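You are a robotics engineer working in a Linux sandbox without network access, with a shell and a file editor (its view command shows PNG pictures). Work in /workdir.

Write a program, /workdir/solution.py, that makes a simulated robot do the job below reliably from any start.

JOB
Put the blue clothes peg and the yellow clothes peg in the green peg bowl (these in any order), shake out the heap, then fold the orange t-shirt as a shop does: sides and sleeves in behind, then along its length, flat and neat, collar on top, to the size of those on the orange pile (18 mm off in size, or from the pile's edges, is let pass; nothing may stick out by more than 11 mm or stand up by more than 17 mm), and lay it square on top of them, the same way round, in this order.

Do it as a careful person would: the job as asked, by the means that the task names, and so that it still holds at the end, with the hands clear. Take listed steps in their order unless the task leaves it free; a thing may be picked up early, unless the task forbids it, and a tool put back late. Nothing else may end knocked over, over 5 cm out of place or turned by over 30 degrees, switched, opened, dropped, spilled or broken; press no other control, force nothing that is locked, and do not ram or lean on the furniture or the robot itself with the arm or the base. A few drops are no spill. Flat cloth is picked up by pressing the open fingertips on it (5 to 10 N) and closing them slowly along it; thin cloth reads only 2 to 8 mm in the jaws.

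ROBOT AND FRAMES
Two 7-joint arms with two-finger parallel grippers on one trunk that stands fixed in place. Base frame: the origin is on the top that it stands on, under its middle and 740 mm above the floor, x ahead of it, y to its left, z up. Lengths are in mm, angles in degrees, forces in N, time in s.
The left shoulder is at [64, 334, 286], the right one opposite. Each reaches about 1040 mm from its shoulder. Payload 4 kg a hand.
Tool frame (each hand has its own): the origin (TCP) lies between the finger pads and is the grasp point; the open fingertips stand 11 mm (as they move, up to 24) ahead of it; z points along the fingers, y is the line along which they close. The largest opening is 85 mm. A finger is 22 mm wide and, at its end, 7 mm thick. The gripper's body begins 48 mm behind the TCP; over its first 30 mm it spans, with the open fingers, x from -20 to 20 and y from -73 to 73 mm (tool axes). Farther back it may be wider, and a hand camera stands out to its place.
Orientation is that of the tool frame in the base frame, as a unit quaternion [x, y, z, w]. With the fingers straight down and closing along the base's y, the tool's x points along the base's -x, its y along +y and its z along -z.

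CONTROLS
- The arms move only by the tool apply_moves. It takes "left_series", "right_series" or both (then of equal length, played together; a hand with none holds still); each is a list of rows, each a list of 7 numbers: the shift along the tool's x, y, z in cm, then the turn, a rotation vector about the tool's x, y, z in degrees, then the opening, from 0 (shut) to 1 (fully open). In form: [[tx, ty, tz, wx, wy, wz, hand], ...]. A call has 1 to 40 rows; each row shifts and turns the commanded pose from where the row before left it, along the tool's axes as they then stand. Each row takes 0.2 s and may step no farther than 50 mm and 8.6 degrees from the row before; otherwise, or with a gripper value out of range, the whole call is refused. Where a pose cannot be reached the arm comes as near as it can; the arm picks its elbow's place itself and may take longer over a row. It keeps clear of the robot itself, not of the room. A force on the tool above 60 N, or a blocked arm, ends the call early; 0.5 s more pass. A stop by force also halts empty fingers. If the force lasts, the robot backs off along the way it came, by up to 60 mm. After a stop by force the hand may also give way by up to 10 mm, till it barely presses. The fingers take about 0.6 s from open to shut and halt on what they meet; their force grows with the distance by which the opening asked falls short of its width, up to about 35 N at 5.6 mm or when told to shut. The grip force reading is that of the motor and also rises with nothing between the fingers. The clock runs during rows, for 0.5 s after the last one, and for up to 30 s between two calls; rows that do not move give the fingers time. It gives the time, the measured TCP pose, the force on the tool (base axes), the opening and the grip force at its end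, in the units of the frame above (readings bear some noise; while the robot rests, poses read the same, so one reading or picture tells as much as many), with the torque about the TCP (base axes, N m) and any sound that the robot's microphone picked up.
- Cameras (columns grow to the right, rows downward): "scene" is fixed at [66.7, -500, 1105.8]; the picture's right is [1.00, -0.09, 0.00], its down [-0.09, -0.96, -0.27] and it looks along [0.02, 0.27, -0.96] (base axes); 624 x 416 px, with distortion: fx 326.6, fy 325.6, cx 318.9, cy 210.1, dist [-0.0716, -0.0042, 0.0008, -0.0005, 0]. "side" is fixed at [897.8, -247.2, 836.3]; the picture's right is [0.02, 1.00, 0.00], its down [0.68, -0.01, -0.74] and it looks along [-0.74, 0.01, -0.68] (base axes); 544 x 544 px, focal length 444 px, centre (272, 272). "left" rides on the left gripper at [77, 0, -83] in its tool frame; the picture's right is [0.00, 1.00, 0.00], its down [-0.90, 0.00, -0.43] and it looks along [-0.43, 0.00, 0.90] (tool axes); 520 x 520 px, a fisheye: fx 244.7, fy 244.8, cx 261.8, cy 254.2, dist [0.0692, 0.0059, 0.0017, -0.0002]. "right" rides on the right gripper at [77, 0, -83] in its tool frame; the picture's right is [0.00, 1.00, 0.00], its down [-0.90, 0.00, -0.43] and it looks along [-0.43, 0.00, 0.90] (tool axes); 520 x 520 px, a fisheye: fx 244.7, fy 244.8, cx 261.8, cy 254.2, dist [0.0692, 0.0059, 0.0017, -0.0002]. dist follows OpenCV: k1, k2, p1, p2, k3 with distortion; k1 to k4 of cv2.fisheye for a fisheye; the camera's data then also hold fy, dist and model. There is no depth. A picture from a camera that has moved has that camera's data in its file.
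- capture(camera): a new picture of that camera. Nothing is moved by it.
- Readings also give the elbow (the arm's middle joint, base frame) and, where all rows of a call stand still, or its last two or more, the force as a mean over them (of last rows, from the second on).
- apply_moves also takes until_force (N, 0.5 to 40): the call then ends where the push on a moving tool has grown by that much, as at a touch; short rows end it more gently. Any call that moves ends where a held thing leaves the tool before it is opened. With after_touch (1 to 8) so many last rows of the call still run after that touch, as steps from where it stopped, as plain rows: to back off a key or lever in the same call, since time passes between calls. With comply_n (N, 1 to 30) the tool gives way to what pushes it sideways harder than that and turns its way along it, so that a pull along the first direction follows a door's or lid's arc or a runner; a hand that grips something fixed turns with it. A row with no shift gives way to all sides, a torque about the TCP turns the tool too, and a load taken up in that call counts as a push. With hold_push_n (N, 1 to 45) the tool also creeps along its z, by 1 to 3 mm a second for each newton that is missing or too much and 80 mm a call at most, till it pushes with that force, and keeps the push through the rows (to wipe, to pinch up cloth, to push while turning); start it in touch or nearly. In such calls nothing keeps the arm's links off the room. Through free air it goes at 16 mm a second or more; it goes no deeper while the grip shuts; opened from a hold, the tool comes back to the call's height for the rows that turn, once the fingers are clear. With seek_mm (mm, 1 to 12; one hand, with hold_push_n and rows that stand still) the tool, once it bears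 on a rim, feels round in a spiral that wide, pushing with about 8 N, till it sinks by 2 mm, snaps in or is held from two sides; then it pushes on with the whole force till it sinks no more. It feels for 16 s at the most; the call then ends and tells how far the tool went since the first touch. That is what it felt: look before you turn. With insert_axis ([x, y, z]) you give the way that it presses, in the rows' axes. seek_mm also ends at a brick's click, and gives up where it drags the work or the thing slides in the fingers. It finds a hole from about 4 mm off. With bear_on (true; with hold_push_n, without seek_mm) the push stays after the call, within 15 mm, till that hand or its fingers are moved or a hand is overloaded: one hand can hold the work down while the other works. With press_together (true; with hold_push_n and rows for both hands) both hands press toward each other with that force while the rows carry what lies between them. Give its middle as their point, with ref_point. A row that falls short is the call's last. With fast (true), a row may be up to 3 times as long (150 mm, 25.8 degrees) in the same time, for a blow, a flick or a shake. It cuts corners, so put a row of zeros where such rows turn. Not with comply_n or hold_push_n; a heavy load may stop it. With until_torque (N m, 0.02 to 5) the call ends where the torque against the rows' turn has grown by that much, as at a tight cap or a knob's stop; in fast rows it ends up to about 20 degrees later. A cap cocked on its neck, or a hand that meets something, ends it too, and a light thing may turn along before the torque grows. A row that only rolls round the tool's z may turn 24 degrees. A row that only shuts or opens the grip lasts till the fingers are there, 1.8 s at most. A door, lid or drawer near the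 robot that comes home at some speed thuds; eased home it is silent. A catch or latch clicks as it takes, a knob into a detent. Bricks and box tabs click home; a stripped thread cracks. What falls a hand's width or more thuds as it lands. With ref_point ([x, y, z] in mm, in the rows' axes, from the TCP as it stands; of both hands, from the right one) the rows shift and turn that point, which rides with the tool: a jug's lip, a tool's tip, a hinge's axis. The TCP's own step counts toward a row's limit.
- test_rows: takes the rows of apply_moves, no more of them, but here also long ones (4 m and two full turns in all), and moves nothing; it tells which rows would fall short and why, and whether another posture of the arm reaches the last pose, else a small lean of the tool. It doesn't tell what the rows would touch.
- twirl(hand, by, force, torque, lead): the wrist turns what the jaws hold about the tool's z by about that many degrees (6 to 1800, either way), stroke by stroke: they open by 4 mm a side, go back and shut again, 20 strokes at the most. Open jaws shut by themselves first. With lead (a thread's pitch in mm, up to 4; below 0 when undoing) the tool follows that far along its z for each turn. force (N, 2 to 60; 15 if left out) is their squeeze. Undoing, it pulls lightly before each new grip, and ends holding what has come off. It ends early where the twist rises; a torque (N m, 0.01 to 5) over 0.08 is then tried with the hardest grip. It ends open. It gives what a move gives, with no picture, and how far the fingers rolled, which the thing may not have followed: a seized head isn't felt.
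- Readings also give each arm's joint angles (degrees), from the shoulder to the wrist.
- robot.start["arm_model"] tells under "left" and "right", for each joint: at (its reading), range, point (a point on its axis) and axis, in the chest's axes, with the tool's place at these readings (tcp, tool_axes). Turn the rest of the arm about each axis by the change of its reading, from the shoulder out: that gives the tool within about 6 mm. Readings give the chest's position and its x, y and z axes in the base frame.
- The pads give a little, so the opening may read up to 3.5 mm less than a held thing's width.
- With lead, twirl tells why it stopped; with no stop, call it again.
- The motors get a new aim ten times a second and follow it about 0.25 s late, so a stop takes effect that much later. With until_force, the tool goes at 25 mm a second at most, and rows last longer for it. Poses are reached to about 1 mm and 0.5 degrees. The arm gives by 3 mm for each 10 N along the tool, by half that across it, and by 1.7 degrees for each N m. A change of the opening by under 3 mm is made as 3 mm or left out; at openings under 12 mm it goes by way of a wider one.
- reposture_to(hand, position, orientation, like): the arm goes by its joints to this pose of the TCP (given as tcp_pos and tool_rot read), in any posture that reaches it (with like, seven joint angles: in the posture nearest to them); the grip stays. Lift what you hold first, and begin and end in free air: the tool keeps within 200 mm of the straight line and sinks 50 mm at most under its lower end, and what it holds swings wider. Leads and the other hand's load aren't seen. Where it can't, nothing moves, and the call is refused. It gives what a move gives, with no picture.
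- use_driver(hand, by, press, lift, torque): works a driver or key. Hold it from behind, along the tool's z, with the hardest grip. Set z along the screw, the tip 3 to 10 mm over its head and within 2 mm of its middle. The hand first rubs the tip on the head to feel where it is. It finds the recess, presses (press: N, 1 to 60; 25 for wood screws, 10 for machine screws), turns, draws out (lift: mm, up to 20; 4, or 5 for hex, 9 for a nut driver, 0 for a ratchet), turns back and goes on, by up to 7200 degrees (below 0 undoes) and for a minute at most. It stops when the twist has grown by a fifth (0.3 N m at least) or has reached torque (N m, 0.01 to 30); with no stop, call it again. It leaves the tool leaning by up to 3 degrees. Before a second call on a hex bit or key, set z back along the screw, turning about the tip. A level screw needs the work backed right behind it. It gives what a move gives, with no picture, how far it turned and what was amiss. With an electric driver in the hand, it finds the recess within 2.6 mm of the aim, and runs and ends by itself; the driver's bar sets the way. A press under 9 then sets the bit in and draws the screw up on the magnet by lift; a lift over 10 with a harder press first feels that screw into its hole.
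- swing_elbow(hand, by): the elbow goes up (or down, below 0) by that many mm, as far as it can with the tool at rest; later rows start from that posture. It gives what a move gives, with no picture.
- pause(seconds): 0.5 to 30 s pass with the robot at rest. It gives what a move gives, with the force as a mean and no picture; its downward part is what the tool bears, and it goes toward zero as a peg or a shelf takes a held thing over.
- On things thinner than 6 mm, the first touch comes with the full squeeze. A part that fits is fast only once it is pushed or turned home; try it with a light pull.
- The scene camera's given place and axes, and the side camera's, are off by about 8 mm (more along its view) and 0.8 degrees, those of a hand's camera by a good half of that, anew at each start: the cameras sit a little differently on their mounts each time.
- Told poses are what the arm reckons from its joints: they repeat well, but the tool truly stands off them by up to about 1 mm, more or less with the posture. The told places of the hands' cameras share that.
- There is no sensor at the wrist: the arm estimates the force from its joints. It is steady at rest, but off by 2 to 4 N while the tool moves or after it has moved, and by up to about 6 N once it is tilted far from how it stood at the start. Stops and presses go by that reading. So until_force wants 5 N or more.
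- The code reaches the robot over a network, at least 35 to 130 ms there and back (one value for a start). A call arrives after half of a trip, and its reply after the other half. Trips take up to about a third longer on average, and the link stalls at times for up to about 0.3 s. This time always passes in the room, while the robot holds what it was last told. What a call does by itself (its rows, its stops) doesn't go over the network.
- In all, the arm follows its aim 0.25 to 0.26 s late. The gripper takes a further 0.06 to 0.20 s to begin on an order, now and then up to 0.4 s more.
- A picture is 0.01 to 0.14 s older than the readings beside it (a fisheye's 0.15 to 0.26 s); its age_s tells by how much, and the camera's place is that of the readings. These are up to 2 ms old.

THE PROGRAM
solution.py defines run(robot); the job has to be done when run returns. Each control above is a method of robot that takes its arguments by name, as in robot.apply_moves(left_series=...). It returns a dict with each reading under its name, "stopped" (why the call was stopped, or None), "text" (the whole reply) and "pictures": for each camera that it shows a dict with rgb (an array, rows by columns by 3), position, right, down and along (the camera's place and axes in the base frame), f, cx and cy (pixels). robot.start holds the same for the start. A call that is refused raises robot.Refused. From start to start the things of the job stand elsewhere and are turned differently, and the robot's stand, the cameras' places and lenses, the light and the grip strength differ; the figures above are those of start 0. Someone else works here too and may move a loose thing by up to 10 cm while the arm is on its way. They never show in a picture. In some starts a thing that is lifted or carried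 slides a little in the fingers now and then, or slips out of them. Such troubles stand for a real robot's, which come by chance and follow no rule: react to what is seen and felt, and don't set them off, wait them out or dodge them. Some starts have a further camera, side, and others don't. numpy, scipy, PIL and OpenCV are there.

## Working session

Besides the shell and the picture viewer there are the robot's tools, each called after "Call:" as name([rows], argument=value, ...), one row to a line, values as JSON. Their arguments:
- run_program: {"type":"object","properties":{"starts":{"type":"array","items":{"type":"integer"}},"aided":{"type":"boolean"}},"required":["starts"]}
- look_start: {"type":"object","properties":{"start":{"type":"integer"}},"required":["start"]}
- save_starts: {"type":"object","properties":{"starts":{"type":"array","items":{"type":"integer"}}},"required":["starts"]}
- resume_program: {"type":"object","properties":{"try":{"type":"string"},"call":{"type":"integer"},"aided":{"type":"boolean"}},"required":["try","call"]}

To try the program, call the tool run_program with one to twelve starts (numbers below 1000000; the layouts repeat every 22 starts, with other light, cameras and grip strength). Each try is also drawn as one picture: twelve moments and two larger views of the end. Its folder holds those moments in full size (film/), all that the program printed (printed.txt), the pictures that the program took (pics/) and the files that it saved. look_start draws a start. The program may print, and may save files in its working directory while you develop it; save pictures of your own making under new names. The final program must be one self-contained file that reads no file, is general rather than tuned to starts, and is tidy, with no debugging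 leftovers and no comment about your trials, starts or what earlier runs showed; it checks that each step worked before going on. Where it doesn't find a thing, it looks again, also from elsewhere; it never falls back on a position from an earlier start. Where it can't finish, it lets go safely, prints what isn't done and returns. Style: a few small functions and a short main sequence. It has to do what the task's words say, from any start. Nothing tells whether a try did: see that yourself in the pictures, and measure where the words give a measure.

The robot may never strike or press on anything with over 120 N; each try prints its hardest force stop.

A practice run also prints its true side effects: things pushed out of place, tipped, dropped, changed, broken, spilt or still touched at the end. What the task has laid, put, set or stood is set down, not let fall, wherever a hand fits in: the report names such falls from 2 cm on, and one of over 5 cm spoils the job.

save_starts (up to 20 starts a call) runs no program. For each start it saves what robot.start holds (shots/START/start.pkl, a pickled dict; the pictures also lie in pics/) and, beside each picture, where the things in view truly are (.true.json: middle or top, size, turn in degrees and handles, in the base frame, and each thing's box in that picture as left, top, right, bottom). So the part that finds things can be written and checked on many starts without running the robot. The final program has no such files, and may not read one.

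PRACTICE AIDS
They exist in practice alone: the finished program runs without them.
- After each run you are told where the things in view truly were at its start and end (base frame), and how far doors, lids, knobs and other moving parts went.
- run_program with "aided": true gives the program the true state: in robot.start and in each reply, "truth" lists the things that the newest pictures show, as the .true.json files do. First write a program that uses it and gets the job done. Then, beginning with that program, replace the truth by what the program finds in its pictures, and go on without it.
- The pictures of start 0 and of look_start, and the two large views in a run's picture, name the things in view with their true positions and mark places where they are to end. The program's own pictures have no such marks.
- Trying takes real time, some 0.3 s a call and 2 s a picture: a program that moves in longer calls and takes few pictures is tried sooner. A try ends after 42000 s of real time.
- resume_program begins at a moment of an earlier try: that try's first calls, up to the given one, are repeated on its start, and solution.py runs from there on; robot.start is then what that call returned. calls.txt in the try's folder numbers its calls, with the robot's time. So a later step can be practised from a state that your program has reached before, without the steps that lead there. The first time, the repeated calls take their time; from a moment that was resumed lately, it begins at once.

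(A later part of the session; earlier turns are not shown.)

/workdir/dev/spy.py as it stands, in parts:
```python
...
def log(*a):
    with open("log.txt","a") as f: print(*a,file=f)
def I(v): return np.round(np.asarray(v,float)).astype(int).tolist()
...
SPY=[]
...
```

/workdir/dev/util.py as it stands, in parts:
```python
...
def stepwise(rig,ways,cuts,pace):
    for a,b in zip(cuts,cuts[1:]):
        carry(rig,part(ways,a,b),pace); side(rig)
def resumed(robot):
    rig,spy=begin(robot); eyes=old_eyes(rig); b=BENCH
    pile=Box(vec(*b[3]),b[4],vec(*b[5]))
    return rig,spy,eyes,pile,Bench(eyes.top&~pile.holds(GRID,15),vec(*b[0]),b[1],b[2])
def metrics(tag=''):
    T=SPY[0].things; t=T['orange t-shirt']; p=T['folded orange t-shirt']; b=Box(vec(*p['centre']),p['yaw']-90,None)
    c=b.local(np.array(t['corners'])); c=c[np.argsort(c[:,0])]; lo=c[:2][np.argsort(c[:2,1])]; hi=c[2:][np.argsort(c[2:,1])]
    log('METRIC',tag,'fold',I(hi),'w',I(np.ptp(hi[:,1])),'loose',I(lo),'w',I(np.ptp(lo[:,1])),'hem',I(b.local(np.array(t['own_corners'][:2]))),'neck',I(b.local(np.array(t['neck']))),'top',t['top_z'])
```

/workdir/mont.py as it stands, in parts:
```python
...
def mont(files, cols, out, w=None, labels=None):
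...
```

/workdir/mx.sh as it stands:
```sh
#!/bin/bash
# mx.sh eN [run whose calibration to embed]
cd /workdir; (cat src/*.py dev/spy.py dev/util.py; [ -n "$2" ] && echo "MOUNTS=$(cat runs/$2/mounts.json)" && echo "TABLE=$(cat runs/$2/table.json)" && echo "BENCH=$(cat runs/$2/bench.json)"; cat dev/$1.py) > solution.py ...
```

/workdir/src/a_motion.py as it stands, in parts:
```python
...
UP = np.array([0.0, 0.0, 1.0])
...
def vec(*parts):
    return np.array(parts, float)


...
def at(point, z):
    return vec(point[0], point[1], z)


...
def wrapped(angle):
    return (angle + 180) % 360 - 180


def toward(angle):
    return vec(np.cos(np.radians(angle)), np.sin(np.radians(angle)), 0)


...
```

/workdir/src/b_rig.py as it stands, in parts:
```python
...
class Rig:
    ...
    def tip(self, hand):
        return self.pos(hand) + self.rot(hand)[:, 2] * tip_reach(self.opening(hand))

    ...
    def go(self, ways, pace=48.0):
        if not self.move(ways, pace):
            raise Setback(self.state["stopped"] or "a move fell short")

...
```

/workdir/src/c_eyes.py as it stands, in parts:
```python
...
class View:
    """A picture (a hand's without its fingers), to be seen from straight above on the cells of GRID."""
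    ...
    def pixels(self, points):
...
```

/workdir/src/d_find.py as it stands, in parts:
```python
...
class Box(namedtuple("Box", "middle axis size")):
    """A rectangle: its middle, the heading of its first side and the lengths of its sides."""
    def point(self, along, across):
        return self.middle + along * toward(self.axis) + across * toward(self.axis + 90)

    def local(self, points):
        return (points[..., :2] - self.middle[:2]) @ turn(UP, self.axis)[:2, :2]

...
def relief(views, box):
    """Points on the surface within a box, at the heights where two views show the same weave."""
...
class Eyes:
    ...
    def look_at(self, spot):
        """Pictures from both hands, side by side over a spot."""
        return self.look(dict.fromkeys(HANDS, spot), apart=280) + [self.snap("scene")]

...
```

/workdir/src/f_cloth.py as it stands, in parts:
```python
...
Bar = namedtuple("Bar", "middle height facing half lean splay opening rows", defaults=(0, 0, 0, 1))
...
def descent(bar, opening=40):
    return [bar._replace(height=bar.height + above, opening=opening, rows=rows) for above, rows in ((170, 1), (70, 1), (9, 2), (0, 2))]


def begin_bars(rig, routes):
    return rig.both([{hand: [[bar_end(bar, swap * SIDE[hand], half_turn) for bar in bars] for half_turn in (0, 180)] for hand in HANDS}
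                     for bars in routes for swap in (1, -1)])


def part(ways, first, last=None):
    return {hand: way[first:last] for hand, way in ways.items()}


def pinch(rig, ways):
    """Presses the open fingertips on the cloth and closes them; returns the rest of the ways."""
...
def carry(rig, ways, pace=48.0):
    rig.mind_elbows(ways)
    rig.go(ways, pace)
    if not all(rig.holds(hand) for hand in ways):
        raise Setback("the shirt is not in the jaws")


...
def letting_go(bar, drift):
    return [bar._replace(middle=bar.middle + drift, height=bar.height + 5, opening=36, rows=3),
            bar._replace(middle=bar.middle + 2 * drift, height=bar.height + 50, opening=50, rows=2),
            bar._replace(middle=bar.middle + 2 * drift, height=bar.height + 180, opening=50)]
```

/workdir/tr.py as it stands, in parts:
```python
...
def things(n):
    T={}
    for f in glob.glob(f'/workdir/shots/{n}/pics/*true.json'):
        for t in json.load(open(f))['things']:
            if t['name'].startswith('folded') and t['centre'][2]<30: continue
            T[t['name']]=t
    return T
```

View /workdir/pics/t.png

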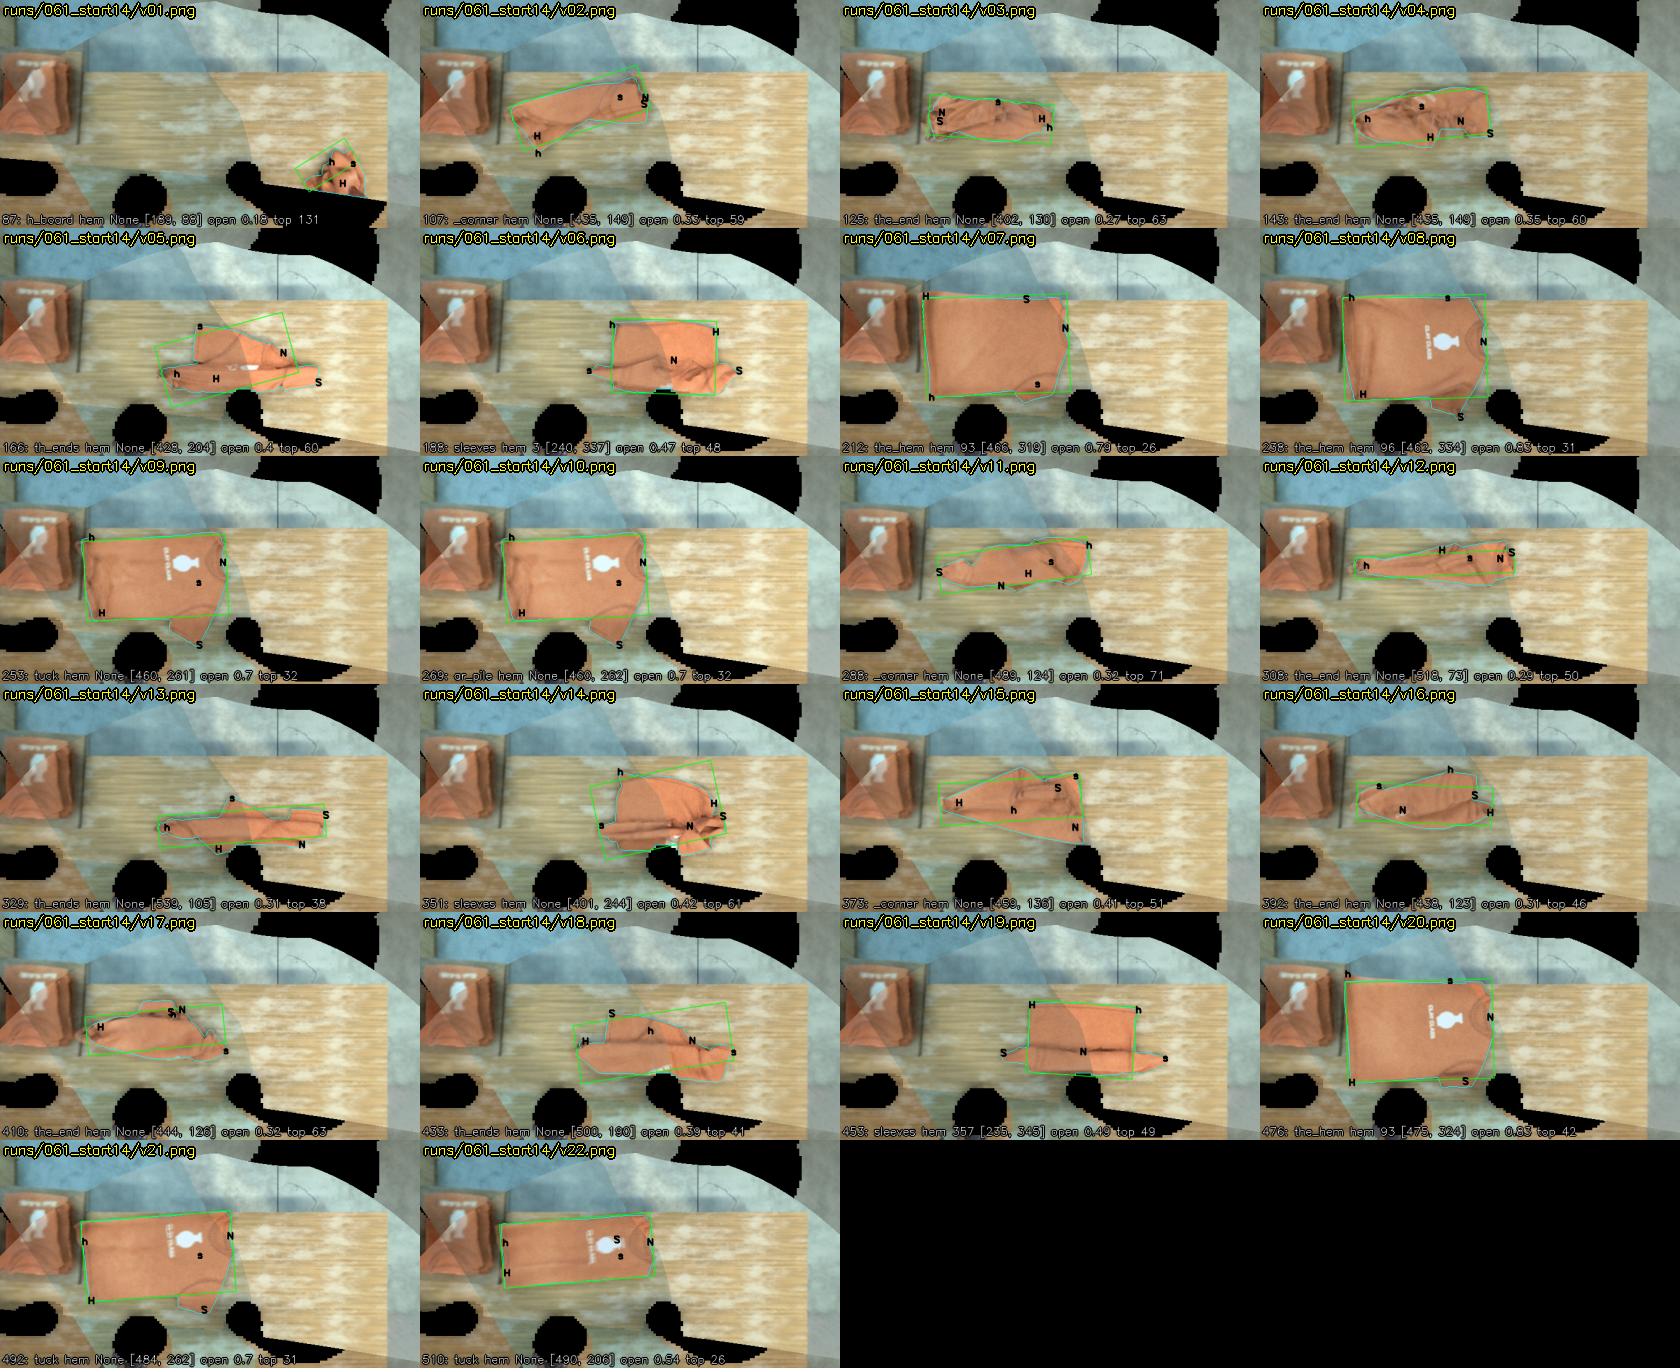

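```bash
cd /workdir && for r in runs/04[4-9]* runs/050*; do echo == $r $(ls $r | tr '\n' ' '); grep -c "def lay2" $r/solution.py; grep -v "plan \|captu\|pause\|TRUE" $r/log.txt | sed 's/ q\[[^]]*\]//g; s/ F\[[^]]*\]//g' | grep -A1 "o[0-9]\.[0-9]\|o1[0-9]\.[0-9]\|PACKET" | cut -c1-190 | tail -12; done 2>&1 | head -120; ls runs/061_*/pics | grep side
```

```text
== runs/044_start4 calls.txt caps.jsonl film.png log.txt m01.npz m02.npz m03.npz m04.npz m05.npz mounts.json printed.txt solution.py table.json texts.txt v01.png v02.png v03.png v04.png v05.png
0
57 [407|658] apply   L[186,154,36] o3.5 R[509,153,37] o2.9
      T [[516,153,20],[171,154,17],[170,-203,7],[501,-205,1]] neck [335,-292,2] open 0.89 top 35.0 C[[551,-222],[528,154],[158,153],[125,-217]]
--
73 [437|720] apply   L[430,148,26] o4.8 R[430,-254,26] o4.5
      T [[482,175,7],[189,161,3],[171,-204,4],[500,-204,1]] neck [353,-292,2] open 0.87 top 29.0 C[[536,-227],[489,179],[189,170],[135,-224]]
74 [440|754] apply   L[441,151,30] o3.5 R[442,-256,30] o3.5
      T [[391,186,2],[195,168,10],[172,-204,4],[293,-199,1]] neck [366,-292,2] open 0.7 top 31.0 C[[440,-289],[448,186],[195,168],[149,-226]]
--
89 [470|809] apply   L[256,158,27] o3.2 R[251,-247,28] o3.8
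      T [[390,185,2],[217,175,12],[172,-204,5],[293,-199,1]] neck [346,-291,2] open 0.68 top 29.0 C[[448,-278],[446,187],[217,175],[164,-232]]
90 [474|850] apply   L[244,161,31] o2.9 R[239,-248,30] o3.5
      T [[388,181,2],[276,175,1],[363,-198,9],[289,-200,1]] neck [334,-293,2] open 0.55 top 24.0 C[[445,-275],[445,183],[235,179],[244,-287]]
== runs/045_start4 calls.txt caps.jsonl end.png film.png log.txt m01.npz mounts.json printed.txt solution.py table.json texts.txt v01.png
0
15 [510|94] apply   L[262,-57,29] o9.0 R[411,-57,29] o8.0
      T [[388,163,2],[271,158,2],[364,-182,8],[289,-184,1]] neck [334,-276,2] open 0.52 top 30.0 C[[443,-258],[444,164],[223,160],[227,-256]]
16 [519|215] apply   L[229,390,320] o7.7 R[231,230,318] o6.7
      T [[216,258,78],[215,403,74],[211,318,149],[227,292,137]] neck [190,302,82] open 0.1 top 322.0 C[[249,415],[160,415],[129,234],[242,210]]
17 [522|266] apply   L[453,388,92] o7.0 R[452,234,90] o6.7
      T [[237,255,60],[249,434,60],[302,320,63],[288,286,62]] neck [227,312,55] open 0.29 top 92.0 C[[454,413],[249,434],[234,200],[449,207]]
== runs/046_start4 calls.txt caps.jsonl end.png film.png log.txt mounts.json packet.png printed.txt solution.py table.json texts.txt
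1
26 [532|229] apply   R[412,2,198] o56.0
--
33 [548|303] apply   L[263,0,32] o6.4 R[412,1,30] o4.8
      T [[387,84,2],[286,100,1],[367,36,20],[295,38,7]] neck [338,-44,6] open 0.27 top 40.0 C[[437,-32],[445,171],[238,174],[234,-30]]
34 [550|333] apply   L[259,19,112] o3.2 R[415,22,113] o4.5
      T [[387,84,2],[286,100,1],[366,46,45],[303,26,28]] neck [336,1,50] open 0.24 top 101.0 C[[444,172],[239,178],[241,-12],[434,-8]]
36 [556|456] apply   L[455,390,306] o3.2 R[456,233,307] o3.8
      T [[416,100,2],[330,147,14],[461,322,185],[462,313,185]] neck [431,315,246] open 0.23 top 295.0 C[[522,197],[425,411],[291,181],[423,99]]
38 [558|544] apply   L[332,388,193] o3.2 R[333,233,192] o3.8
      T [[416,100,2],[330,147,13],[363,323,75],[374,315,80]] neck [310,314,130] open 0.29 top 181.0 C[[487,117],[426,380],[300,409],[297,174]]
40 [561|643] apply   L[264,386,96] o3.2 R[266,236,96] o3.8
      T [[417,100,3],[330,148,13],[336,317,61],[348,314,60]] neck [231,314,55] open 0.34 top 98.0 C[[512,194],[230,413],[220,225],[424,99]]
== runs/047_start4 calls.txt caps.jsonl end.png film.png log.txt mounts.json printed.txt solution.py table.json texts.txt
0
7 [501|49] apply   L[247,-58,29] o7.7 R[423,-56,29] o8.3
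      T [[385,161,2],[271,155,2],[365,-181,8],[290,-184,1]] neck [336,-274,2] open 0.52 top 32.0 C[[446,-257],[441,164],[222,158],[224,-255]]
8 [504|87] apply   L[246,-57,279] o7.0 R[423,-58,281] o6.7
      T [[406,-63,35],[237,-51,33],[334,-67,111],[340,-44,95]] neck [336,-90,38] open 0.11 top 279.0 C[[452,-30],[232,-14],[221,-110],[442,-110]]
10 [507|130] apply   L[366,32,325] o6.7 R[365,-146,324] o6.7
      T [[358,-125,78],[386,48,79],[365,-60,155],[385,-58,138]] neck [338,-56,80] open 0.11 top 322.0 C[[423,47],[318,55],[311,-162],[397,-165]]
12 [511|173] apply   L[227,399,328] o6.4 R[228,222,327] o6.7
      T [[203,241,81],[214,415,80],[215,313,157],[229,308,140]] neck [183,310,87] open 0.11 top 326.0 C[[240,201],[252,417],[146,416],[160,196]]
14 [514|212] apply   L[388,400,149] o6.4 R[388,224,148] o6.4
      T [[207,239,26],[223,413,17],[260,315,68],[246,307,64]] neck [199,310,25] open 0.26 top 147.0 C[[383,207],[384,414],[195,430],[203,189]]
16 [515|235] apply   L[451,399,91] o6.7 R[452,222,91] o6.7
      T [[233,235,58],[230,422,64],[302,314,66],[286,306,61]] neck [228,309,56] open 0.3 top 90.0 C[[451,211],[448,413],[235,430],[239,196]]
== runs/048_start4 calls.txt caps.jsonl end.png film.png log.txt mounts.json packet.png printed.txt solution.py table.json texts.txt
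1
28 [546|263] apply   L[249,-32,110] o3.5 R[414,-39,109] o4.5
      T [[381,-40,85],[257,-56,4],[349,0,29],[350,-16,24]] neck [331,-51,89] open 0.25 top 115.0 C[[445,-40],[446,127],[231,139],[228,-42]]
30 [549|293] apply   L[252,-13,284] o3.5 R[415,-20,284] o4.5
      T [[383,-24,259],[456,-70,4],[230,-54,124],[353,-30,167]] neck [333,-33,263] open 0.16 top 289.0 C[[456,-70],[445,54],[184,-18],[192,-46]]
32 [553|337] apply   L[401,29,324] o3.5 R[403,-136,323] o3.8
      T [[394,-103,300],[377,-171,22],[362,54,164],[384,-69,204]] neck [383,-53,305] open 0.13 top 332.0 C[[464,-163],[398,96],[376,91],[375,-169]]
34 [556|375] apply   L[457,392,316] o3.5 R[454,227,314] o3.8
      T [[443,259,290],[453,150,21],[401,432,160],[429,287,191]] neck [437,312,297] open 0.13 top 326.0 C[[523,205],[446,442],[396,439],[453,150]]
36 [559|414] apply   L[323,395,192] o3.5 R[322,230,193] o3.8
      T [[305,254,158],[431,155,3],[314,427,27],[348,279,63]] neck [303,314,174] open 0.24 top 200.0 C[[483,189],[425,410],[308,433],[312,192]]
38 [561|440] apply   L[251,393,97] o3.5 R[253,228,98] o3.8
      T [[238,256,66],[431,155,2],[318,435,18],[344,281,54]] neck [228,311,83] open 0.32 top 111.0 C[[408,422],[296,473],[241,201],[448,155]]
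== runs/049_start4 calls.txt caps.jsonl end.png film.png log.txt mounts.json printed.txt solution.py table.json texts.txt
0
7 [503|54] apply   L[257,-61,29] o7.0 R[415,-61,29] o9.0
      T [[386,162,2],[268,154,2],[360,-179,8],[286,-181,1]] neck [326,-272,2] open 0.52 top 32.0 C[[436,-259],[442,164],[219,156],[221,-247]]
8 [511|131] apply   L[239,376,318] o6.4 R[240,245,322] o6.7
      T [[214,250,69],[211,369,77],[232,294,159],[245,306,130]] neck [191,318,83] open 0.1 top 320.0 C[[249,394],[168,426],[142,229],[251,214]]
10 [513|161] apply   L[386,385,158] o6.4 R[386,240,158] o6.7
      T [[208,241,30],[205,381,46],[277,302,75],[254,314,72]] neck [202,327,35] open 0.24 top 161.0 C[[384,219],[381,402],[205,427],[196,207]]
12 [515|182] apply   L[452,390,91] o6.4 R[452,230,91] o6.7
      T [[229,236,58],[234,382,67],[316,299,70],[291,310,71]] neck [232,321,58] open 0.29 top 92.0 C[[450,207],[449,410],[255,439],[241,196]]
== runs/050_start4 calls.txt caps.jsonl end.png film.png log.txt mounts.json printed.txt solution.py table.json texts.txt
0
8 [503|91] apply   L[274,-61,30] o8.0 R[398,-61,30] o9.0
      T [[387,163,2],[272,155,2],[364,-182,7],[289,-184,1]] neck [335,-277,2] open 0.52 top 32.0 C[[444,-258],[443,165],[223,157],[225,-255]]
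9 [511|255] apply   L[238,375,322] o6.7 R[241,245,318] o6.7
      T [[206,248,67],[224,362,78],[224,302,160],[233,307,135]] neck [204,320,83] open 0.1 top 323.0 C[[249,398],[156,412],[158,222],[236,207]]
11 [514|302] apply   L[388,377,156] o6.7 R[386,246,155] o6.7
      T [[214,235,40],[231,359,55],[273,300,70],[254,305,63]] neck [211,320,32] open 0.23 top 158.0 C[[386,212],[387,410],[201,418],[198,206]]
13 [515|323] apply   L[451,375,91] o6.7 R[452,249,92] o6.7
      T [[234,229,63],[248,355,69],[307,300,67],[283,301,62]] neck [231,316,56] open 0.28 top 92.0 C[[449,208],[455,408],[249,430],[243,197]]
000_side.json
000_side.png
000_side.json
000_side.png
000_side.json
000_side.png
000_side.json
000_side.png
000_side.json
000_side.png
000_side.json
000_side.png
```

```bash
cd /workdir && for s in 13 18 20 23; do grep -B40 "STEP lay_on_pile" runs/061_start$s/log.txt | grep "^[0-9]" | tail -1 | cut -c1-40;  grep -B40 -m1 "STEP tuck" runs/061_start$s/log.txt | grep "^[0-9]\|SHIRT" | tail -2 | cut -c1-80; done; cat mont.py; cat > dev/lab.py <<'EOF'

def sheet(V,box,z,name):
    """composite of both hand views over a box, fold end up"""
    t=SPY[0].things['orange t-shirt']; b=box._replace(middle=at(box.middle,0))
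    a,c=np.meshgrid(np.arange(150,-150,-.8),np.arange(140,-140,-.8),indexing='ij'); P=b.point(a[...,None],c[...,None])+z*UP
    L,R=[cv2.remap(v.rgb,*v.pixels(P),cv2.INTER_CUBIC) for v in V[:2]]; R=R*L[100:250,165:185].mean((0,1))/R[100:250,165:185].mean((0,1))
    im=np.where((P[...,1]>b.middle[1])[...,None],L,R); im=np.ascontiguousarray((im+1.2*(im-cv2.GaussianBlur(im,(0,0),8))).clip(0,255).astype(np.uint8)[...,::-1])
    px=lambda a,c:(int((140-c)/.8),int((150-a)/.8))
    cv2.rectangle(im,px(122,107.5),px(-122,-107.5),(0,255,0),1)
    for q in t['corners']: cv2.circle(im,px(*b.local(vec(*q))),3,(255,0,0),-1)
    for q,l in zip(t['own_corners']+[t['neck']],'hHSsN'): u,w=px(*b.local(vec(*q))); cv2.putText(im,l,(u-5,w+5),0,.5,(0,0,0),2)
    cv2.putText(im,f"top {t['top_z']}",(5,370),0,.55,(0,0,0),2); cv2.imwrite(name+'.png',im)
    p=relief(V,Box(at(b.middle,z-27),b.axis,vec(200,180))); log('RELIEF',I(np.percentile(p[:,2],[1,10,50,90,99])),I(b.local(p[p[:,2].argmax()])))
NS=[0]
def side(rig):
    im=rig.robot.capture(camera='side')['pictures']['side']; m=(rig.tip('left')+rig.tip('right'))/2; m[2]/=2
    u,v=[int(np.clip(x,130,414)) for x in View.pixels(type('V',(),{'picture':im,'pose':lambda s:(vec(*im['position']),np.array([im[n] for n in('right','down','along')]))})(),m)]
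    NS[0]+=1; cv2.imwrite(f's{NS[0]:02d}.png',im['rgb'][v-130:v+130,u-130:u+130,::-1])
S20=Box(vec(330,-58,0),-90.6,vec(490,203))
EOF
cat > lb.sh <<'EOF'
#!/bin/bash
# lb.sh RUN < body
cd /workdir; (cat dev/lab.py; cat) > dev/cur.py; ./mx.sh cur $1
EOF
chmod +x lb.sh; ./lb.sh 061_start20 <<'EOF'
@guarded
def run(robot):
    rig,spy,eyes,pile,bench=resumed(robot); strip=S20
    grip=Bar(strip.point(4,0),0,strip.axis+180,68,0,14); ahead=toward(grip.facing)
    route=[grip._replace(middle=grip.middle+a*ahead,height=z,lean=l) for a,z,l in ((20,70,0),(120,140,10),(240,160,20),(340,150,25),(420,110,25),(474,68,20))]
    ways=pinch(rig,begin_bars(rig,[descent(grip,50)+route+letting_go(route[-1],8*ahead)]))
    stepwise(rig,ways,[0,2,3,4,5,6],40)
    rig.go(part(ways,-3)); side(rig)
    sheet(eyes.look_at(pile.middle),pile._replace(axis=90),76,'end')
EOF
```

```text
209 [368|987] captu scene 
169 [290|807] captu scene 
SHIRT 90 [334, -62, 0] ax-91.2 [474, 354] print 4176.0 [80, 0]
210 [379|1007] captu scene 
170 [302|842] captu scene 
SHIRT 90 [335, -62, 0] ax-92.4 [480, 351] print 4216.0 [81, 3]
211 [386|1040] captu scene 
170 [307|856] captu scene 
SHIRT 90 [324, -64, 0] ax-90.9 [478, 353] print 4236.0 [83, 4]
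262 [489|1390] captu scene 
223 [411|1203] captu scene 
SHIRT 93 [334, -65, 0] ax-88.8 [476, 349] print 4252.0 [80, 1]
import cv2, numpy as np, sys
def mont(files, cols, out, w=None, labels=None):
    ims=[]
    for i,f in enumerate(files):
        im=cv2.imread(f) if isinstance(f,str) else f
        if im is None: continue
        if w: im=cv2.resize(im,(w,int(im.shape[0]*w/im.shape[1])),interpolation=cv2.INTER_AREA if w<im.shape[1] else cv2.INTER_CUBIC)
        im=im.copy()
        lab=labels[i] if labels else (f if isinstance(f,str) else str(i))
        cv2.putText(im,str(lab)[-34:],(3,14),0,0.45,(0,0,0),3);cv2.putText(im,str(lab)[-34:],(3,14),0,0.45,(0,255,255),1)
        ims.append(im)
    H=max(i.shape[0] for i in ims);W=max(i.shape[1] for i in ims)
    rows=(len(ims)+cols-1)//cols
    o=np.zeros((H*rows,W*cols,3),np.uint8)
    for i,im in enumerate(ims): o[i//cols*H:i//cols*H+im.shape[0],i%cols*W:i%cols*W+im.shape[1]]=im
    cv2.imwrite(out,o)
if __name__=='__main__':
    mont(sys.argv[4:],int(sys.argv[2]),sys.argv[1],int(sys.argv[3]) or None)
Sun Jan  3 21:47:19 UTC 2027
```

Call:
resume_program(try="061_start20", call=211, aided=true)

```text
start 20: the program ran to its end; ended at 387 s after 0 calls; force stops 0; side effects: pile board was pushed out of place; picture: runs/062_start20/film.png
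truly, at the start (base frame, mm): blue clothes peg middle [361.0, -34.0, 20.0], turned 77.0 degrees; green peg bowl middle [241.0, -32.0, 32.0], turned 89.0 degrees; yellow clothes peg middle [421.0, -35.0, 20.0], turned 101.0 degrees; orange t-shirt middle [77.0, -725.0, 35.0], its own corners (two of the hem, then the upper outer ends) [[157.0, -722.0, 2.0], [82.0, -749.0, 2.0], [50.0, -628.0, 1.0], [144.0, -791.0, 3.0]], the middle of its top edge [-21.0, -684.0, 2.0], 18% lying open; folded orange t-shirt middle [323.0, -226.0, 43.0], turned 90.0 degrees; folded orange t-shirt middle [317.0, -232.0, 22.0], turned 88.0 degrees; shirt board middle [319.0, -159.0, 6.0], turned 89.0 degrees
truly, at the end (base frame, mm): blue clothes peg middle [228.0, 505.0, 28.0], turned 90.0 degrees; green peg bowl middle [240.0, 505.0, 32.0], turned 91.0 degrees; yellow clothes peg middle [251.0, 506.0, 27.0], turned 94.0 degrees; orange t-shirt middle [330.0, -75.0, 7.0], its own corners (two of the hem, then the upper outer ends) [[372.0, 181.0, 2.0], [287.0, 180.0, 2.0], [370.0, -189.0, 11.0], [282.0, -202.0, 2.0]], the middle of its top edge [337.0, -295.0, 2.0], 54% lying open; folded orange t-shirt middle [326.0, 312.0, 43.0], turned 91.0 degrees; folded orange t-shirt middle [320.0, 306.0, 22.0], turned 88.0 degrees; shirt board middle [321.0, 380.0, 6.0], turned 89.0 degrees
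```

```bash
cd /workdir && cat > rs.sh <<'EOF'
#!/bin/bash
cd /workdir; r=$(ls -d runs/* | tail -1); echo $r; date; grep -v "plan \|captu\|pause\|TRUE\|,400\] o\|,399\] o" $r/log.txt | sed 's/ q\[[^]]*\]//g; s/ open [0-9.]*//' | cut -c1-190 | tail -${1:-30}; python3 mont.py pics/t.png ${2:-4} 350 $(ls $r/s[0-9]*.png $r/end*.png 2>/dev/null)
EOF
chmod +x rs.sh; ./rs.sh
```

```text
runs/062_start20
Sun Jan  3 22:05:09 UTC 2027
      T [[372,181,2],[287,180,2],[370,-189,11],[282,-202,2]] neck [337,-295,2] top 21.0 C[[429,-284],[436,182],[230,181],[228,-282]]
Traceback (most recent call last):
  File "solution.py", line 1289, in run
    try: f(robot)
         ~^^^^^^^
  File "solution.py", line 1398, in run
    ways=pinch(rig,begin_bars(rig,[descent(grip,50)+route+letting_go(route[-1],8*ahead)]))
                   ~~~~~~~~~~^^^^^^^^^^^^^^^^^^^^^^^^^^^^^^^^^^^^^^^^^^^^^^^^^^^^^^^^^^^^
  File "solution.py", line 840, in begin_bars
    return rig.both([{hand: [[bar_end(bar, swap * SIDE[hand], half_turn) for bar in bars] for half_turn in (0, 180)] for hand in HANDS}
           ~~~~~~~~^^^^^^^^^^^^^^^^^^^^^^^^^^^^^^^^^^^^^^^^^^^^^^^^^^^^^^^^^^^^^^^^^^^^^^^^^^^^^^^^^^^^^^^^^^^^^^^^^^^^^^^^^^^^^^^^^^^^
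  File "solution.py", line 369, in both
    return self.begin(best[1])
           ~~~~~~~~~~^^^^^^^^^
  File "solution.py", line 324, in begin
    raise Setback("a place is out of reach")
<run_path>.Setback: a place is out of reach
Traceback (most recent call last):
  File "/workdir/mont.py", line 18, in <module>
    mont(sys.argv[4:],int(sys.argv[2]),sys.argv[1],int(sys.argv[3]) or None)
    ~~~~^^^^^^^^^^^^^^^^^^^^^^^^^^^^^^^^^^^^^^^^^^^^^^^^^^^^^^^^^^^^^^^^^^^^
  File "/workdir/mont.py", line 12, in mont
    H=max(i.shape[0] for i in ims);W=max(i.shape[1] for i in ims)
ValueError: max() iterable argument is empty
```

View /workdir/pics/t.png

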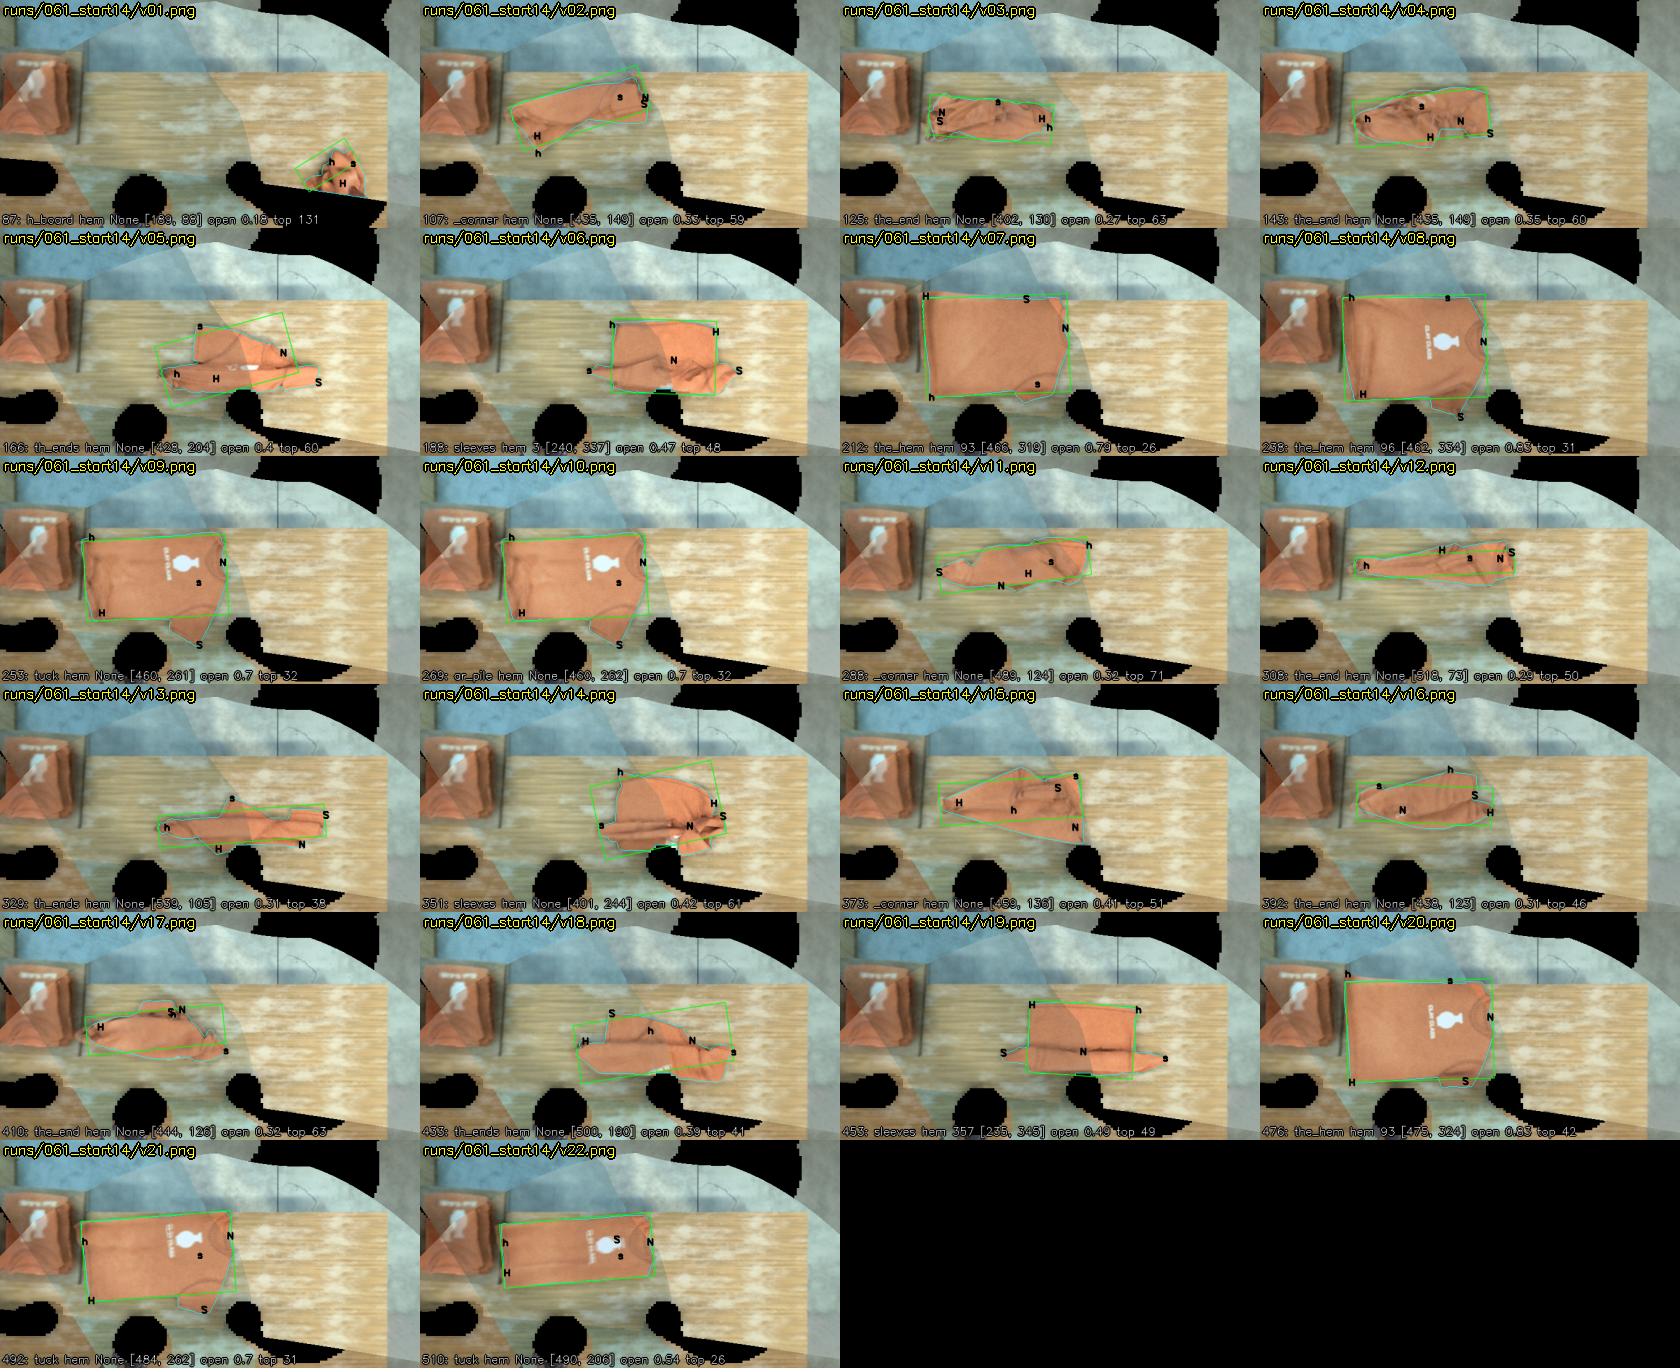

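```bash
cd /workdir && cat >> dev/lab.py <<'EOF'
def trial(robot,strip,along,half,splay,stages,cuts=(),opening=50,after=None,drift=8,pace=44):
    rig,spy,eyes,pile,bench=resumed(robot)
    grip = Bar(strip.point(along, 0), 0, strip.axis + 180, half, 0, splay)
    facing = grip.facing + wrapped(pile.axis + 1 - grip.facing)
    def over(along, height, lean, splay, half):
        return Bar(pile.point(along, 0), pile.middle[2] + height, facing, half, lean, splay)
    s,h=stages[0][3:5]
    route = [grip._replace(height=90), grip._replace(middle=grip.middle + vec(40, -20, 0), height=260, splay=s, half=h),
             Bar(grip.middle + vec(90, -30, 0), 290, (grip.facing + facing) / 2, h, 0, s),
             Bar(grip.middle + vec(70, 0, 0), 310, facing, h, 20, s)]+[over(*a) for a in stages]
    ways = pinch(rig, begin_bars(rig, [descent(grip, opening) + route + letting_go(route[-1], drift * toward(facing))]))
    marks=sorted({0,4,4+len(stages),*cuts})
    for a,b in zip(marks,marks[1:]):
        carry(rig,part(ways,a,b),pace if a>4 else 44)
        if b in cuts: side(rig)
    rig.go(part(ways, -3))
    def see(name):
        V=eyes.look_at(pile.middle); p=spy.things['folded orange t-shirt']; sheet(V,Box(vec(*p['centre']),p['yaw']-90,None),76,name); metrics()
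    see('end1')
    if after: after(rig,pile); see('end2')
EOF
./lb.sh 061_start20 <<'EOF'
@guarded
def run(robot): trial(robot,S20,5,62,10,[(-145,248,30,10,63),(-70,224,30,10,63),(-5,160,30,10,63),(42,95,25,10,63),(84,44,20,10,63),(102,20,20,10,64)],cuts=(1,2,4,6,7,8))
EOF
```

```text
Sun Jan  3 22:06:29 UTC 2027
```

Call:
resume_program(try="061_start20", call=211, aided=true)

```text
start 20: the program ran to its end; ended at 430 s after 28 calls; force stops 0; side effects: pile board was pushed out of place; picture: runs/063_start20/film.png
truly, at the start (base frame, mm): blue clothes peg middle [361.0, -34.0, 20.0], turned 77.0 degrees; green peg bowl middle [241.0, -32.0, 32.0], turned 89.0 degrees; yellow clothes peg middle [421.0, -35.0, 20.0], turned 101.0 degrees; orange t-shirt middle [77.0, -725.0, 35.0], its own corners (two of the hem, then the upper outer ends) [[157.0, -722.0, 2.0], [82.0, -749.0, 2.0], [50.0, -628.0, 1.0], [144.0, -791.0, 3.0]], the middle of its top edge [-21.0, -684.0, 2.0], 18% lying open; folded orange t-shirt middle [323.0, -226.0, 43.0], turned 90.0 degrees; folded orange t-shirt middle [317.0, -232.0, 22.0], turned 88.0 degrees; shirt board middle [319.0, -159.0, 6.0], turned 89.0 degrees
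truly, at the end (base frame, mm): blue clothes peg middle [228.0, 505.0, 28.0], turned 90.0 degrees; green peg bowl middle [240.0, 505.0, 32.0], turned 91.0 degrees; yellow clothes peg middle [251.0, 506.0, 27.0], turned 94.0 degrees; orange t-shirt middle [343.0, 306.0, 69.0], its own corners (two of the hem, then the upper outer ends) [[248.0, 228.0, 58.0], [255.0, 364.0, 60.0], [310.0, 290.0, 76.0], [290.0, 321.0, 69.0]], the middle of its top edge [247.0, 310.0, 57.0], 27% lying open; folded orange t-shirt middle [326.0, 312.0, 43.0], turned 91.0 degrees; shirt board middle [321.0, 380.0, 6.0], turned 89.0 degrees; folded orange t-shirt middle [320.0, 306.0, 22.0], turned 88.0 degrees
```

```bash
cd /workdir && rm pics/t.png; ./rs.sh 26
```

```text
runs/063_start20
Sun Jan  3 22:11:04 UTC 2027
5 [400|11] apply   L[264,-62,30] o50.0 F[-3,1,1] R[396,-63,30] o50.0 F[0,1,2]
6 [400|17] apply   L[264,-62,27] o50.0 F[-2,-1,4] R[396,-63,27] o50.0 F[0,1,4]
      T [[372,181,2],[287,180,2],[370,-189,11],[282,-202,2]] neck [337,-295,2] top 21.0 C[[428,-284],[436,182],[230,181],[228,-282]]
7 [401|24] apply   L[264,-63,26] o50.4 F[-2,1,10] R[396,-63,26] o50.0 F[-1,0,7]
      T [[372,181,2],[287,180,2],[370,-189,11],[282,-202,2]] neck [337,-295,2] top 21.0 C[[429,-284],[436,182],[230,181],[228,-282]]
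8 [403|45] apply   L[264,-65,30] o6.9 F[-2,-3,10] R[396,-62,29] o7.1 F[-1,2,5]
      T [[373,161,2],[282,156,1],[372,-168,10],[283,-186,2]] neck [341,-274,2] top 30.0 C[[431,-262],[436,161],[226,155],[229,-263]]
9 [404|63] apply   L[264,-60,108] o6.9 F[-1,-3,0] R[396,-64,110] o6.9 F[0,0,-1]
      T [[383,127,2],[289,129,2],[371,-136,13],[284,-149,1]] neck [333,-241,2] top 108.0 C[[447,124],[235,132],[225,-224],[425,-235]]
11 [406|87] apply   L[304,-82,285] o6.9 F[-2,-2,0] R[437,-84,285] o6.9 F[-1,1,-1]
      T [[438,-74,33],[314,-63,41],[381,-89,131],[359,-64,107]] neck [377,-97,49] top 283.0 C[[470,-30],[282,-26],[265,-111],[476,-128]]
13 [409|124] apply   L[408,4,331] o6.9 F[-2,-3,1] R[409,-130,333] o6.4 F[1,0,-1]
      T [[387,-139,80],[398,-16,86],[386,-84,182],[411,-56,152]] neck [373,-74,99] top 330.0 C[[429,-168],[426,24],[353,36],[340,-175]]
15 [413|161] apply   L[268,380,293] o6.9 F[-3,-3,-1] R[269,246,292] o6.4 F[-1,1,-2]
      T [[245,237,59],[258,362,57],[260,290,147],[289,317,117]] neck [266,306,63] top 292.0 C[[283,198],[275,410],[227,411],[236,194]]
17 [415|185] apply   L[333,380,229] o6.9 F[0,-4,0] R[334,243,228] o6.4 F[-2,0,-1]
      T [[248,234,58],[256,365,61],[287,294,91],[289,321,67]] neck [244,309,55] top 228.0 C[[334,407],[227,414],[212,207],[334,208]]
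19 [416|201] apply   L[380,378,164] o6.9 F[-2,-2,-1] R[378,244,164] o6.4 F[0,1,-1]
      T [[248,233,60],[256,365,61],[298,291,79],[288,321,66]] neck [243,309,56] top 163.0 C[[389,404],[222,410],[223,202],[379,208]]
21 [418|220] apply   L[438,378,91] o6.9 F[-2,-2,4] R[437,241,91] o6.4 F[-1,0,1]
      T [[248,227,59],[255,364,61],[310,290,77],[290,321,70]] neck [247,310,57] top 96.0 C[[434,210],[437,410],[234,415],[243,192]]
22 [420|238] apply   L[452,377,265] o49.6 F[-2,-2,-1] R[449,237,266] o49.6 F[0,0,-1]
      T [[248,228,58],[255,364,60],[310,290,76],[290,321,69]] neck [247,310,57] top 96.0 C[[444,212],[450,402],[233,415],[242,192]]
24 [428|242] apply   L[280,432,401] o49.6 F[2,-1,0]
RELIEF [43, 72, 80, 91, 94] [-46, -90]
METRIC  fold [[116, -102], [126, 88]] w 190 loose [[-86, -119], [-91, 105]] w 223 hem [[-79, -83], [-70, 53]] neck [-79, -1] top 96.0
```

View /workdir/pics/t.png

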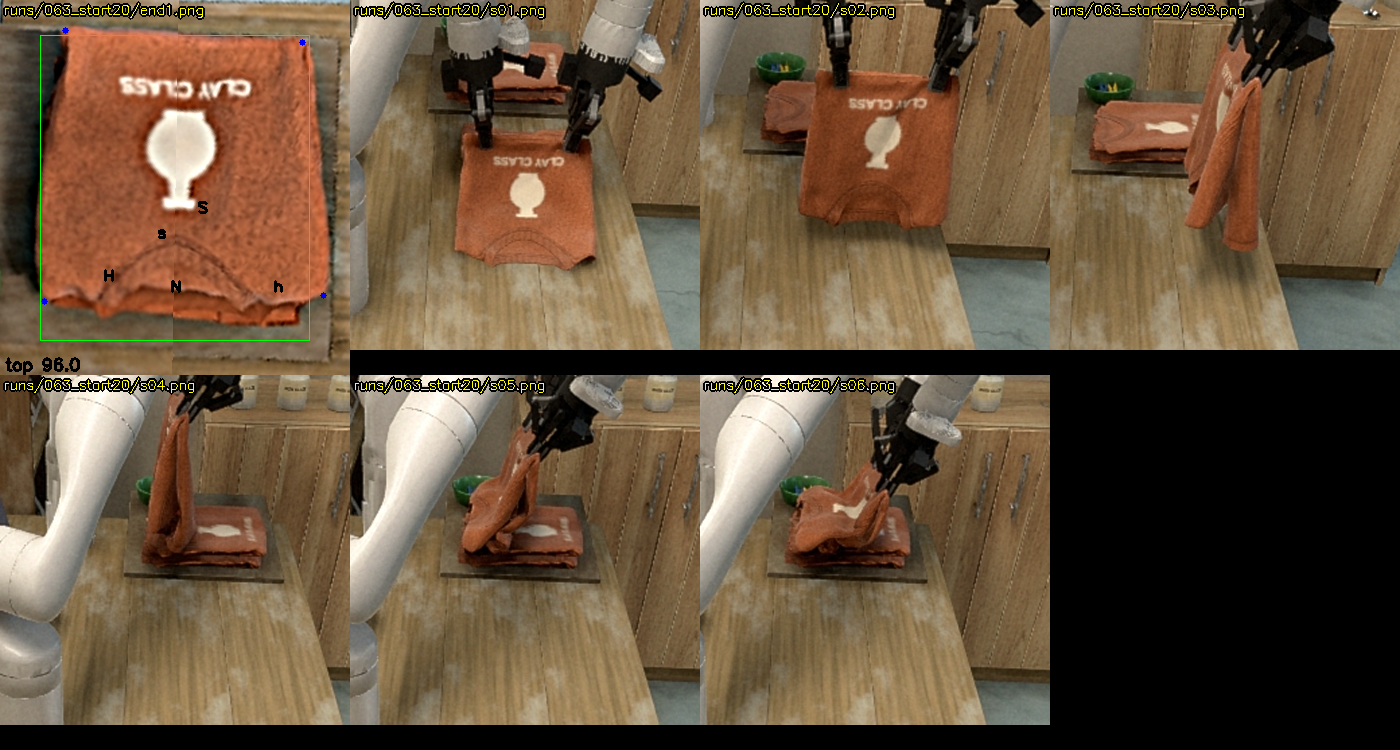

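```bash
cd /workdir && ./lb.sh 061_start20 <<'EOF'
@guarded
def run(robot): trial(robot,S20,3,56,12,[(-150,250,30,14,57),(-140,200,30,14,57),(-65,190,30,14,57),(10,150,30,14,57),(55,95,30,14,57),(74,36,30,12,57),(108,22,25,12,58)],cuts=(6,8,9,10))
EOF
```

```text
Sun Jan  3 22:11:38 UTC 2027
```

Call:
resume_program(try="061_start20", call=211, aided=true)

```text
start 20: the program ran to its end; ended at 430 s after 25 calls; force stops 0; side effects: pile board was pushed out of place; picture: runs/064_start20/film.png
truly, at the start (base frame, mm): blue clothes peg middle [361.0, -34.0, 20.0], turned 77.0 degrees; green peg bowl middle [241.0, -32.0, 32.0], turned 89.0 degrees; yellow clothes peg middle [421.0, -35.0, 20.0], turned 101.0 degrees; orange t-shirt middle [77.0, -725.0, 35.0], its own corners (two of the hem, then the upper outer ends) [[157.0, -722.0, 2.0], [82.0, -749.0, 2.0], [50.0, -628.0, 1.0], [144.0, -791.0, 3.0]], the middle of its top edge [-21.0, -684.0, 2.0], 18% lying open; folded orange t-shirt middle [323.0, -226.0, 43.0], turned 90.0 degrees; folded orange t-shirt middle [317.0, -232.0, 22.0], turned 88.0 degrees; shirt board middle [319.0, -159.0, 6.0], turned 89.0 degrees
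truly, at the end (base frame, mm): blue clothes peg middle [228.0, 505.0, 28.0], turned 90.0 degrees; green peg bowl middle [240.0, 505.0, 32.0], turned 91.0 degrees; yellow clothes peg middle [251.0, 506.0, 27.0], turned 94.0 degrees; orange t-shirt middle [340.0, 308.0, 64.0], its own corners (two of the hem, then the upper outer ends) [[220.0, 258.0, 63.0], [218.0, 383.0, 70.0], [306.0, 289.0, 71.0], [286.0, 320.0, 58.0]], the middle of its top edge [223.0, 302.0, 61.0], 29% lying open; folded orange t-shirt middle [326.0, 312.0, 43.0], turned 91.0 degrees; shirt board middle [321.0, 380.0, 6.0], turned 89.0 degrees; folded orange t-shirt middle [320.0, 306.0, 22.0], turned 88.0 degrees
```

```bash
cd /workdir && rm pics/t.png; ./rs.sh 18 5
```

```text
runs/064_start20
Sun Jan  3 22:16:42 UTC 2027
      T [[372,159,2],[286,156,1],[374,-168,11],[285,-186,2]] neck [344,-275,2] top 31.0 C[[435,-262],[437,159],[229,157],[232,-265]]
9 [407|109] apply   L[409,3,326] o6.0 F[-3,0,0] R[406,-123,329] o6.9 F[2,1,-2]
      T [[386,-111,83],[396,-7,79],[386,-82,175],[411,-57,151]] neck [372,-77,94] top 328.0 C[[431,24],[342,25],[337,-170],[426,-152]]
10 [410|148] apply   L[198,377,270] o6.0 F[-2,-2,-2] R[200,253,269] o6.9 F[-2,0,-1]
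      T [[185,265,25],[159,365,26],[180,294,120],[196,324,95]] neck [167,303,38] top 270.0 C[[204,215],[199,405],[115,399],[155,192]]
12 [412|180] apply   L[349,374,218] o6.0 F[-1,-2,1] R[349,248,219] o6.9 F[-1,0,-3]
      T [[193,257,48],[184,382,50],[263,288,91],[257,319,69]] neck [193,299,50] top 219.0 C[[347,215],[350,403],[200,419],[198,205]]
14 [414|208] apply   L[394,374,163] o6.0 F[-1,-2,0] R[393,247,162] o6.9 F[0,0,-2]
      T [[197,256,54],[190,383,63],[279,289,71],[263,319,58]] neck [196,300,57] top 163.0 C[[392,215],[387,409],[210,421],[201,204]]
16 [416|232] apply   L[413,373,105] o6.0 F[-3,-3,2] R[412,246,104] o6.9 F[0,0,-1]
      T [[197,256,55],[191,383,64],[281,289,71],[263,319,58]] neck [198,300,58] top 105.0 C[[413,214],[406,409],[197,408],[201,204]]
18 [417|246] apply   L[445,373,91] o6.0 F[-2,-2,1] R[445,244,90] o6.9 F[0,0,-2]
      T [[220,258,63],[217,383,71],[306,289,70],[286,320,58]] neck [223,302,61] top 91.0 C[[442,212],[441,409],[219,412],[223,202]]
19 [420|261] apply   L[458,372,267] o49.6 F[-2,-1,0] R[457,242,267] o50.4 F[1,0,-3]
      T [[220,258,63],[218,383,70],[306,289,71],[286,320,58]] neck [223,302,61] top 84.0 C[[450,211],[445,409],[219,412],[223,202]]
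20 [425|264] apply   R[291,104,401] o50.4 F[1,1,-1]
RELIEF [60, 68, 72, 76, 78] [92, 78]
METRIC  fold [[122, -103], [121, 95]] w 198 loose [[-105, -108], [-105, 102]] w 210 hem [[-107, -52], [-107, 73]] neck [-103, -8] top 84.0
```

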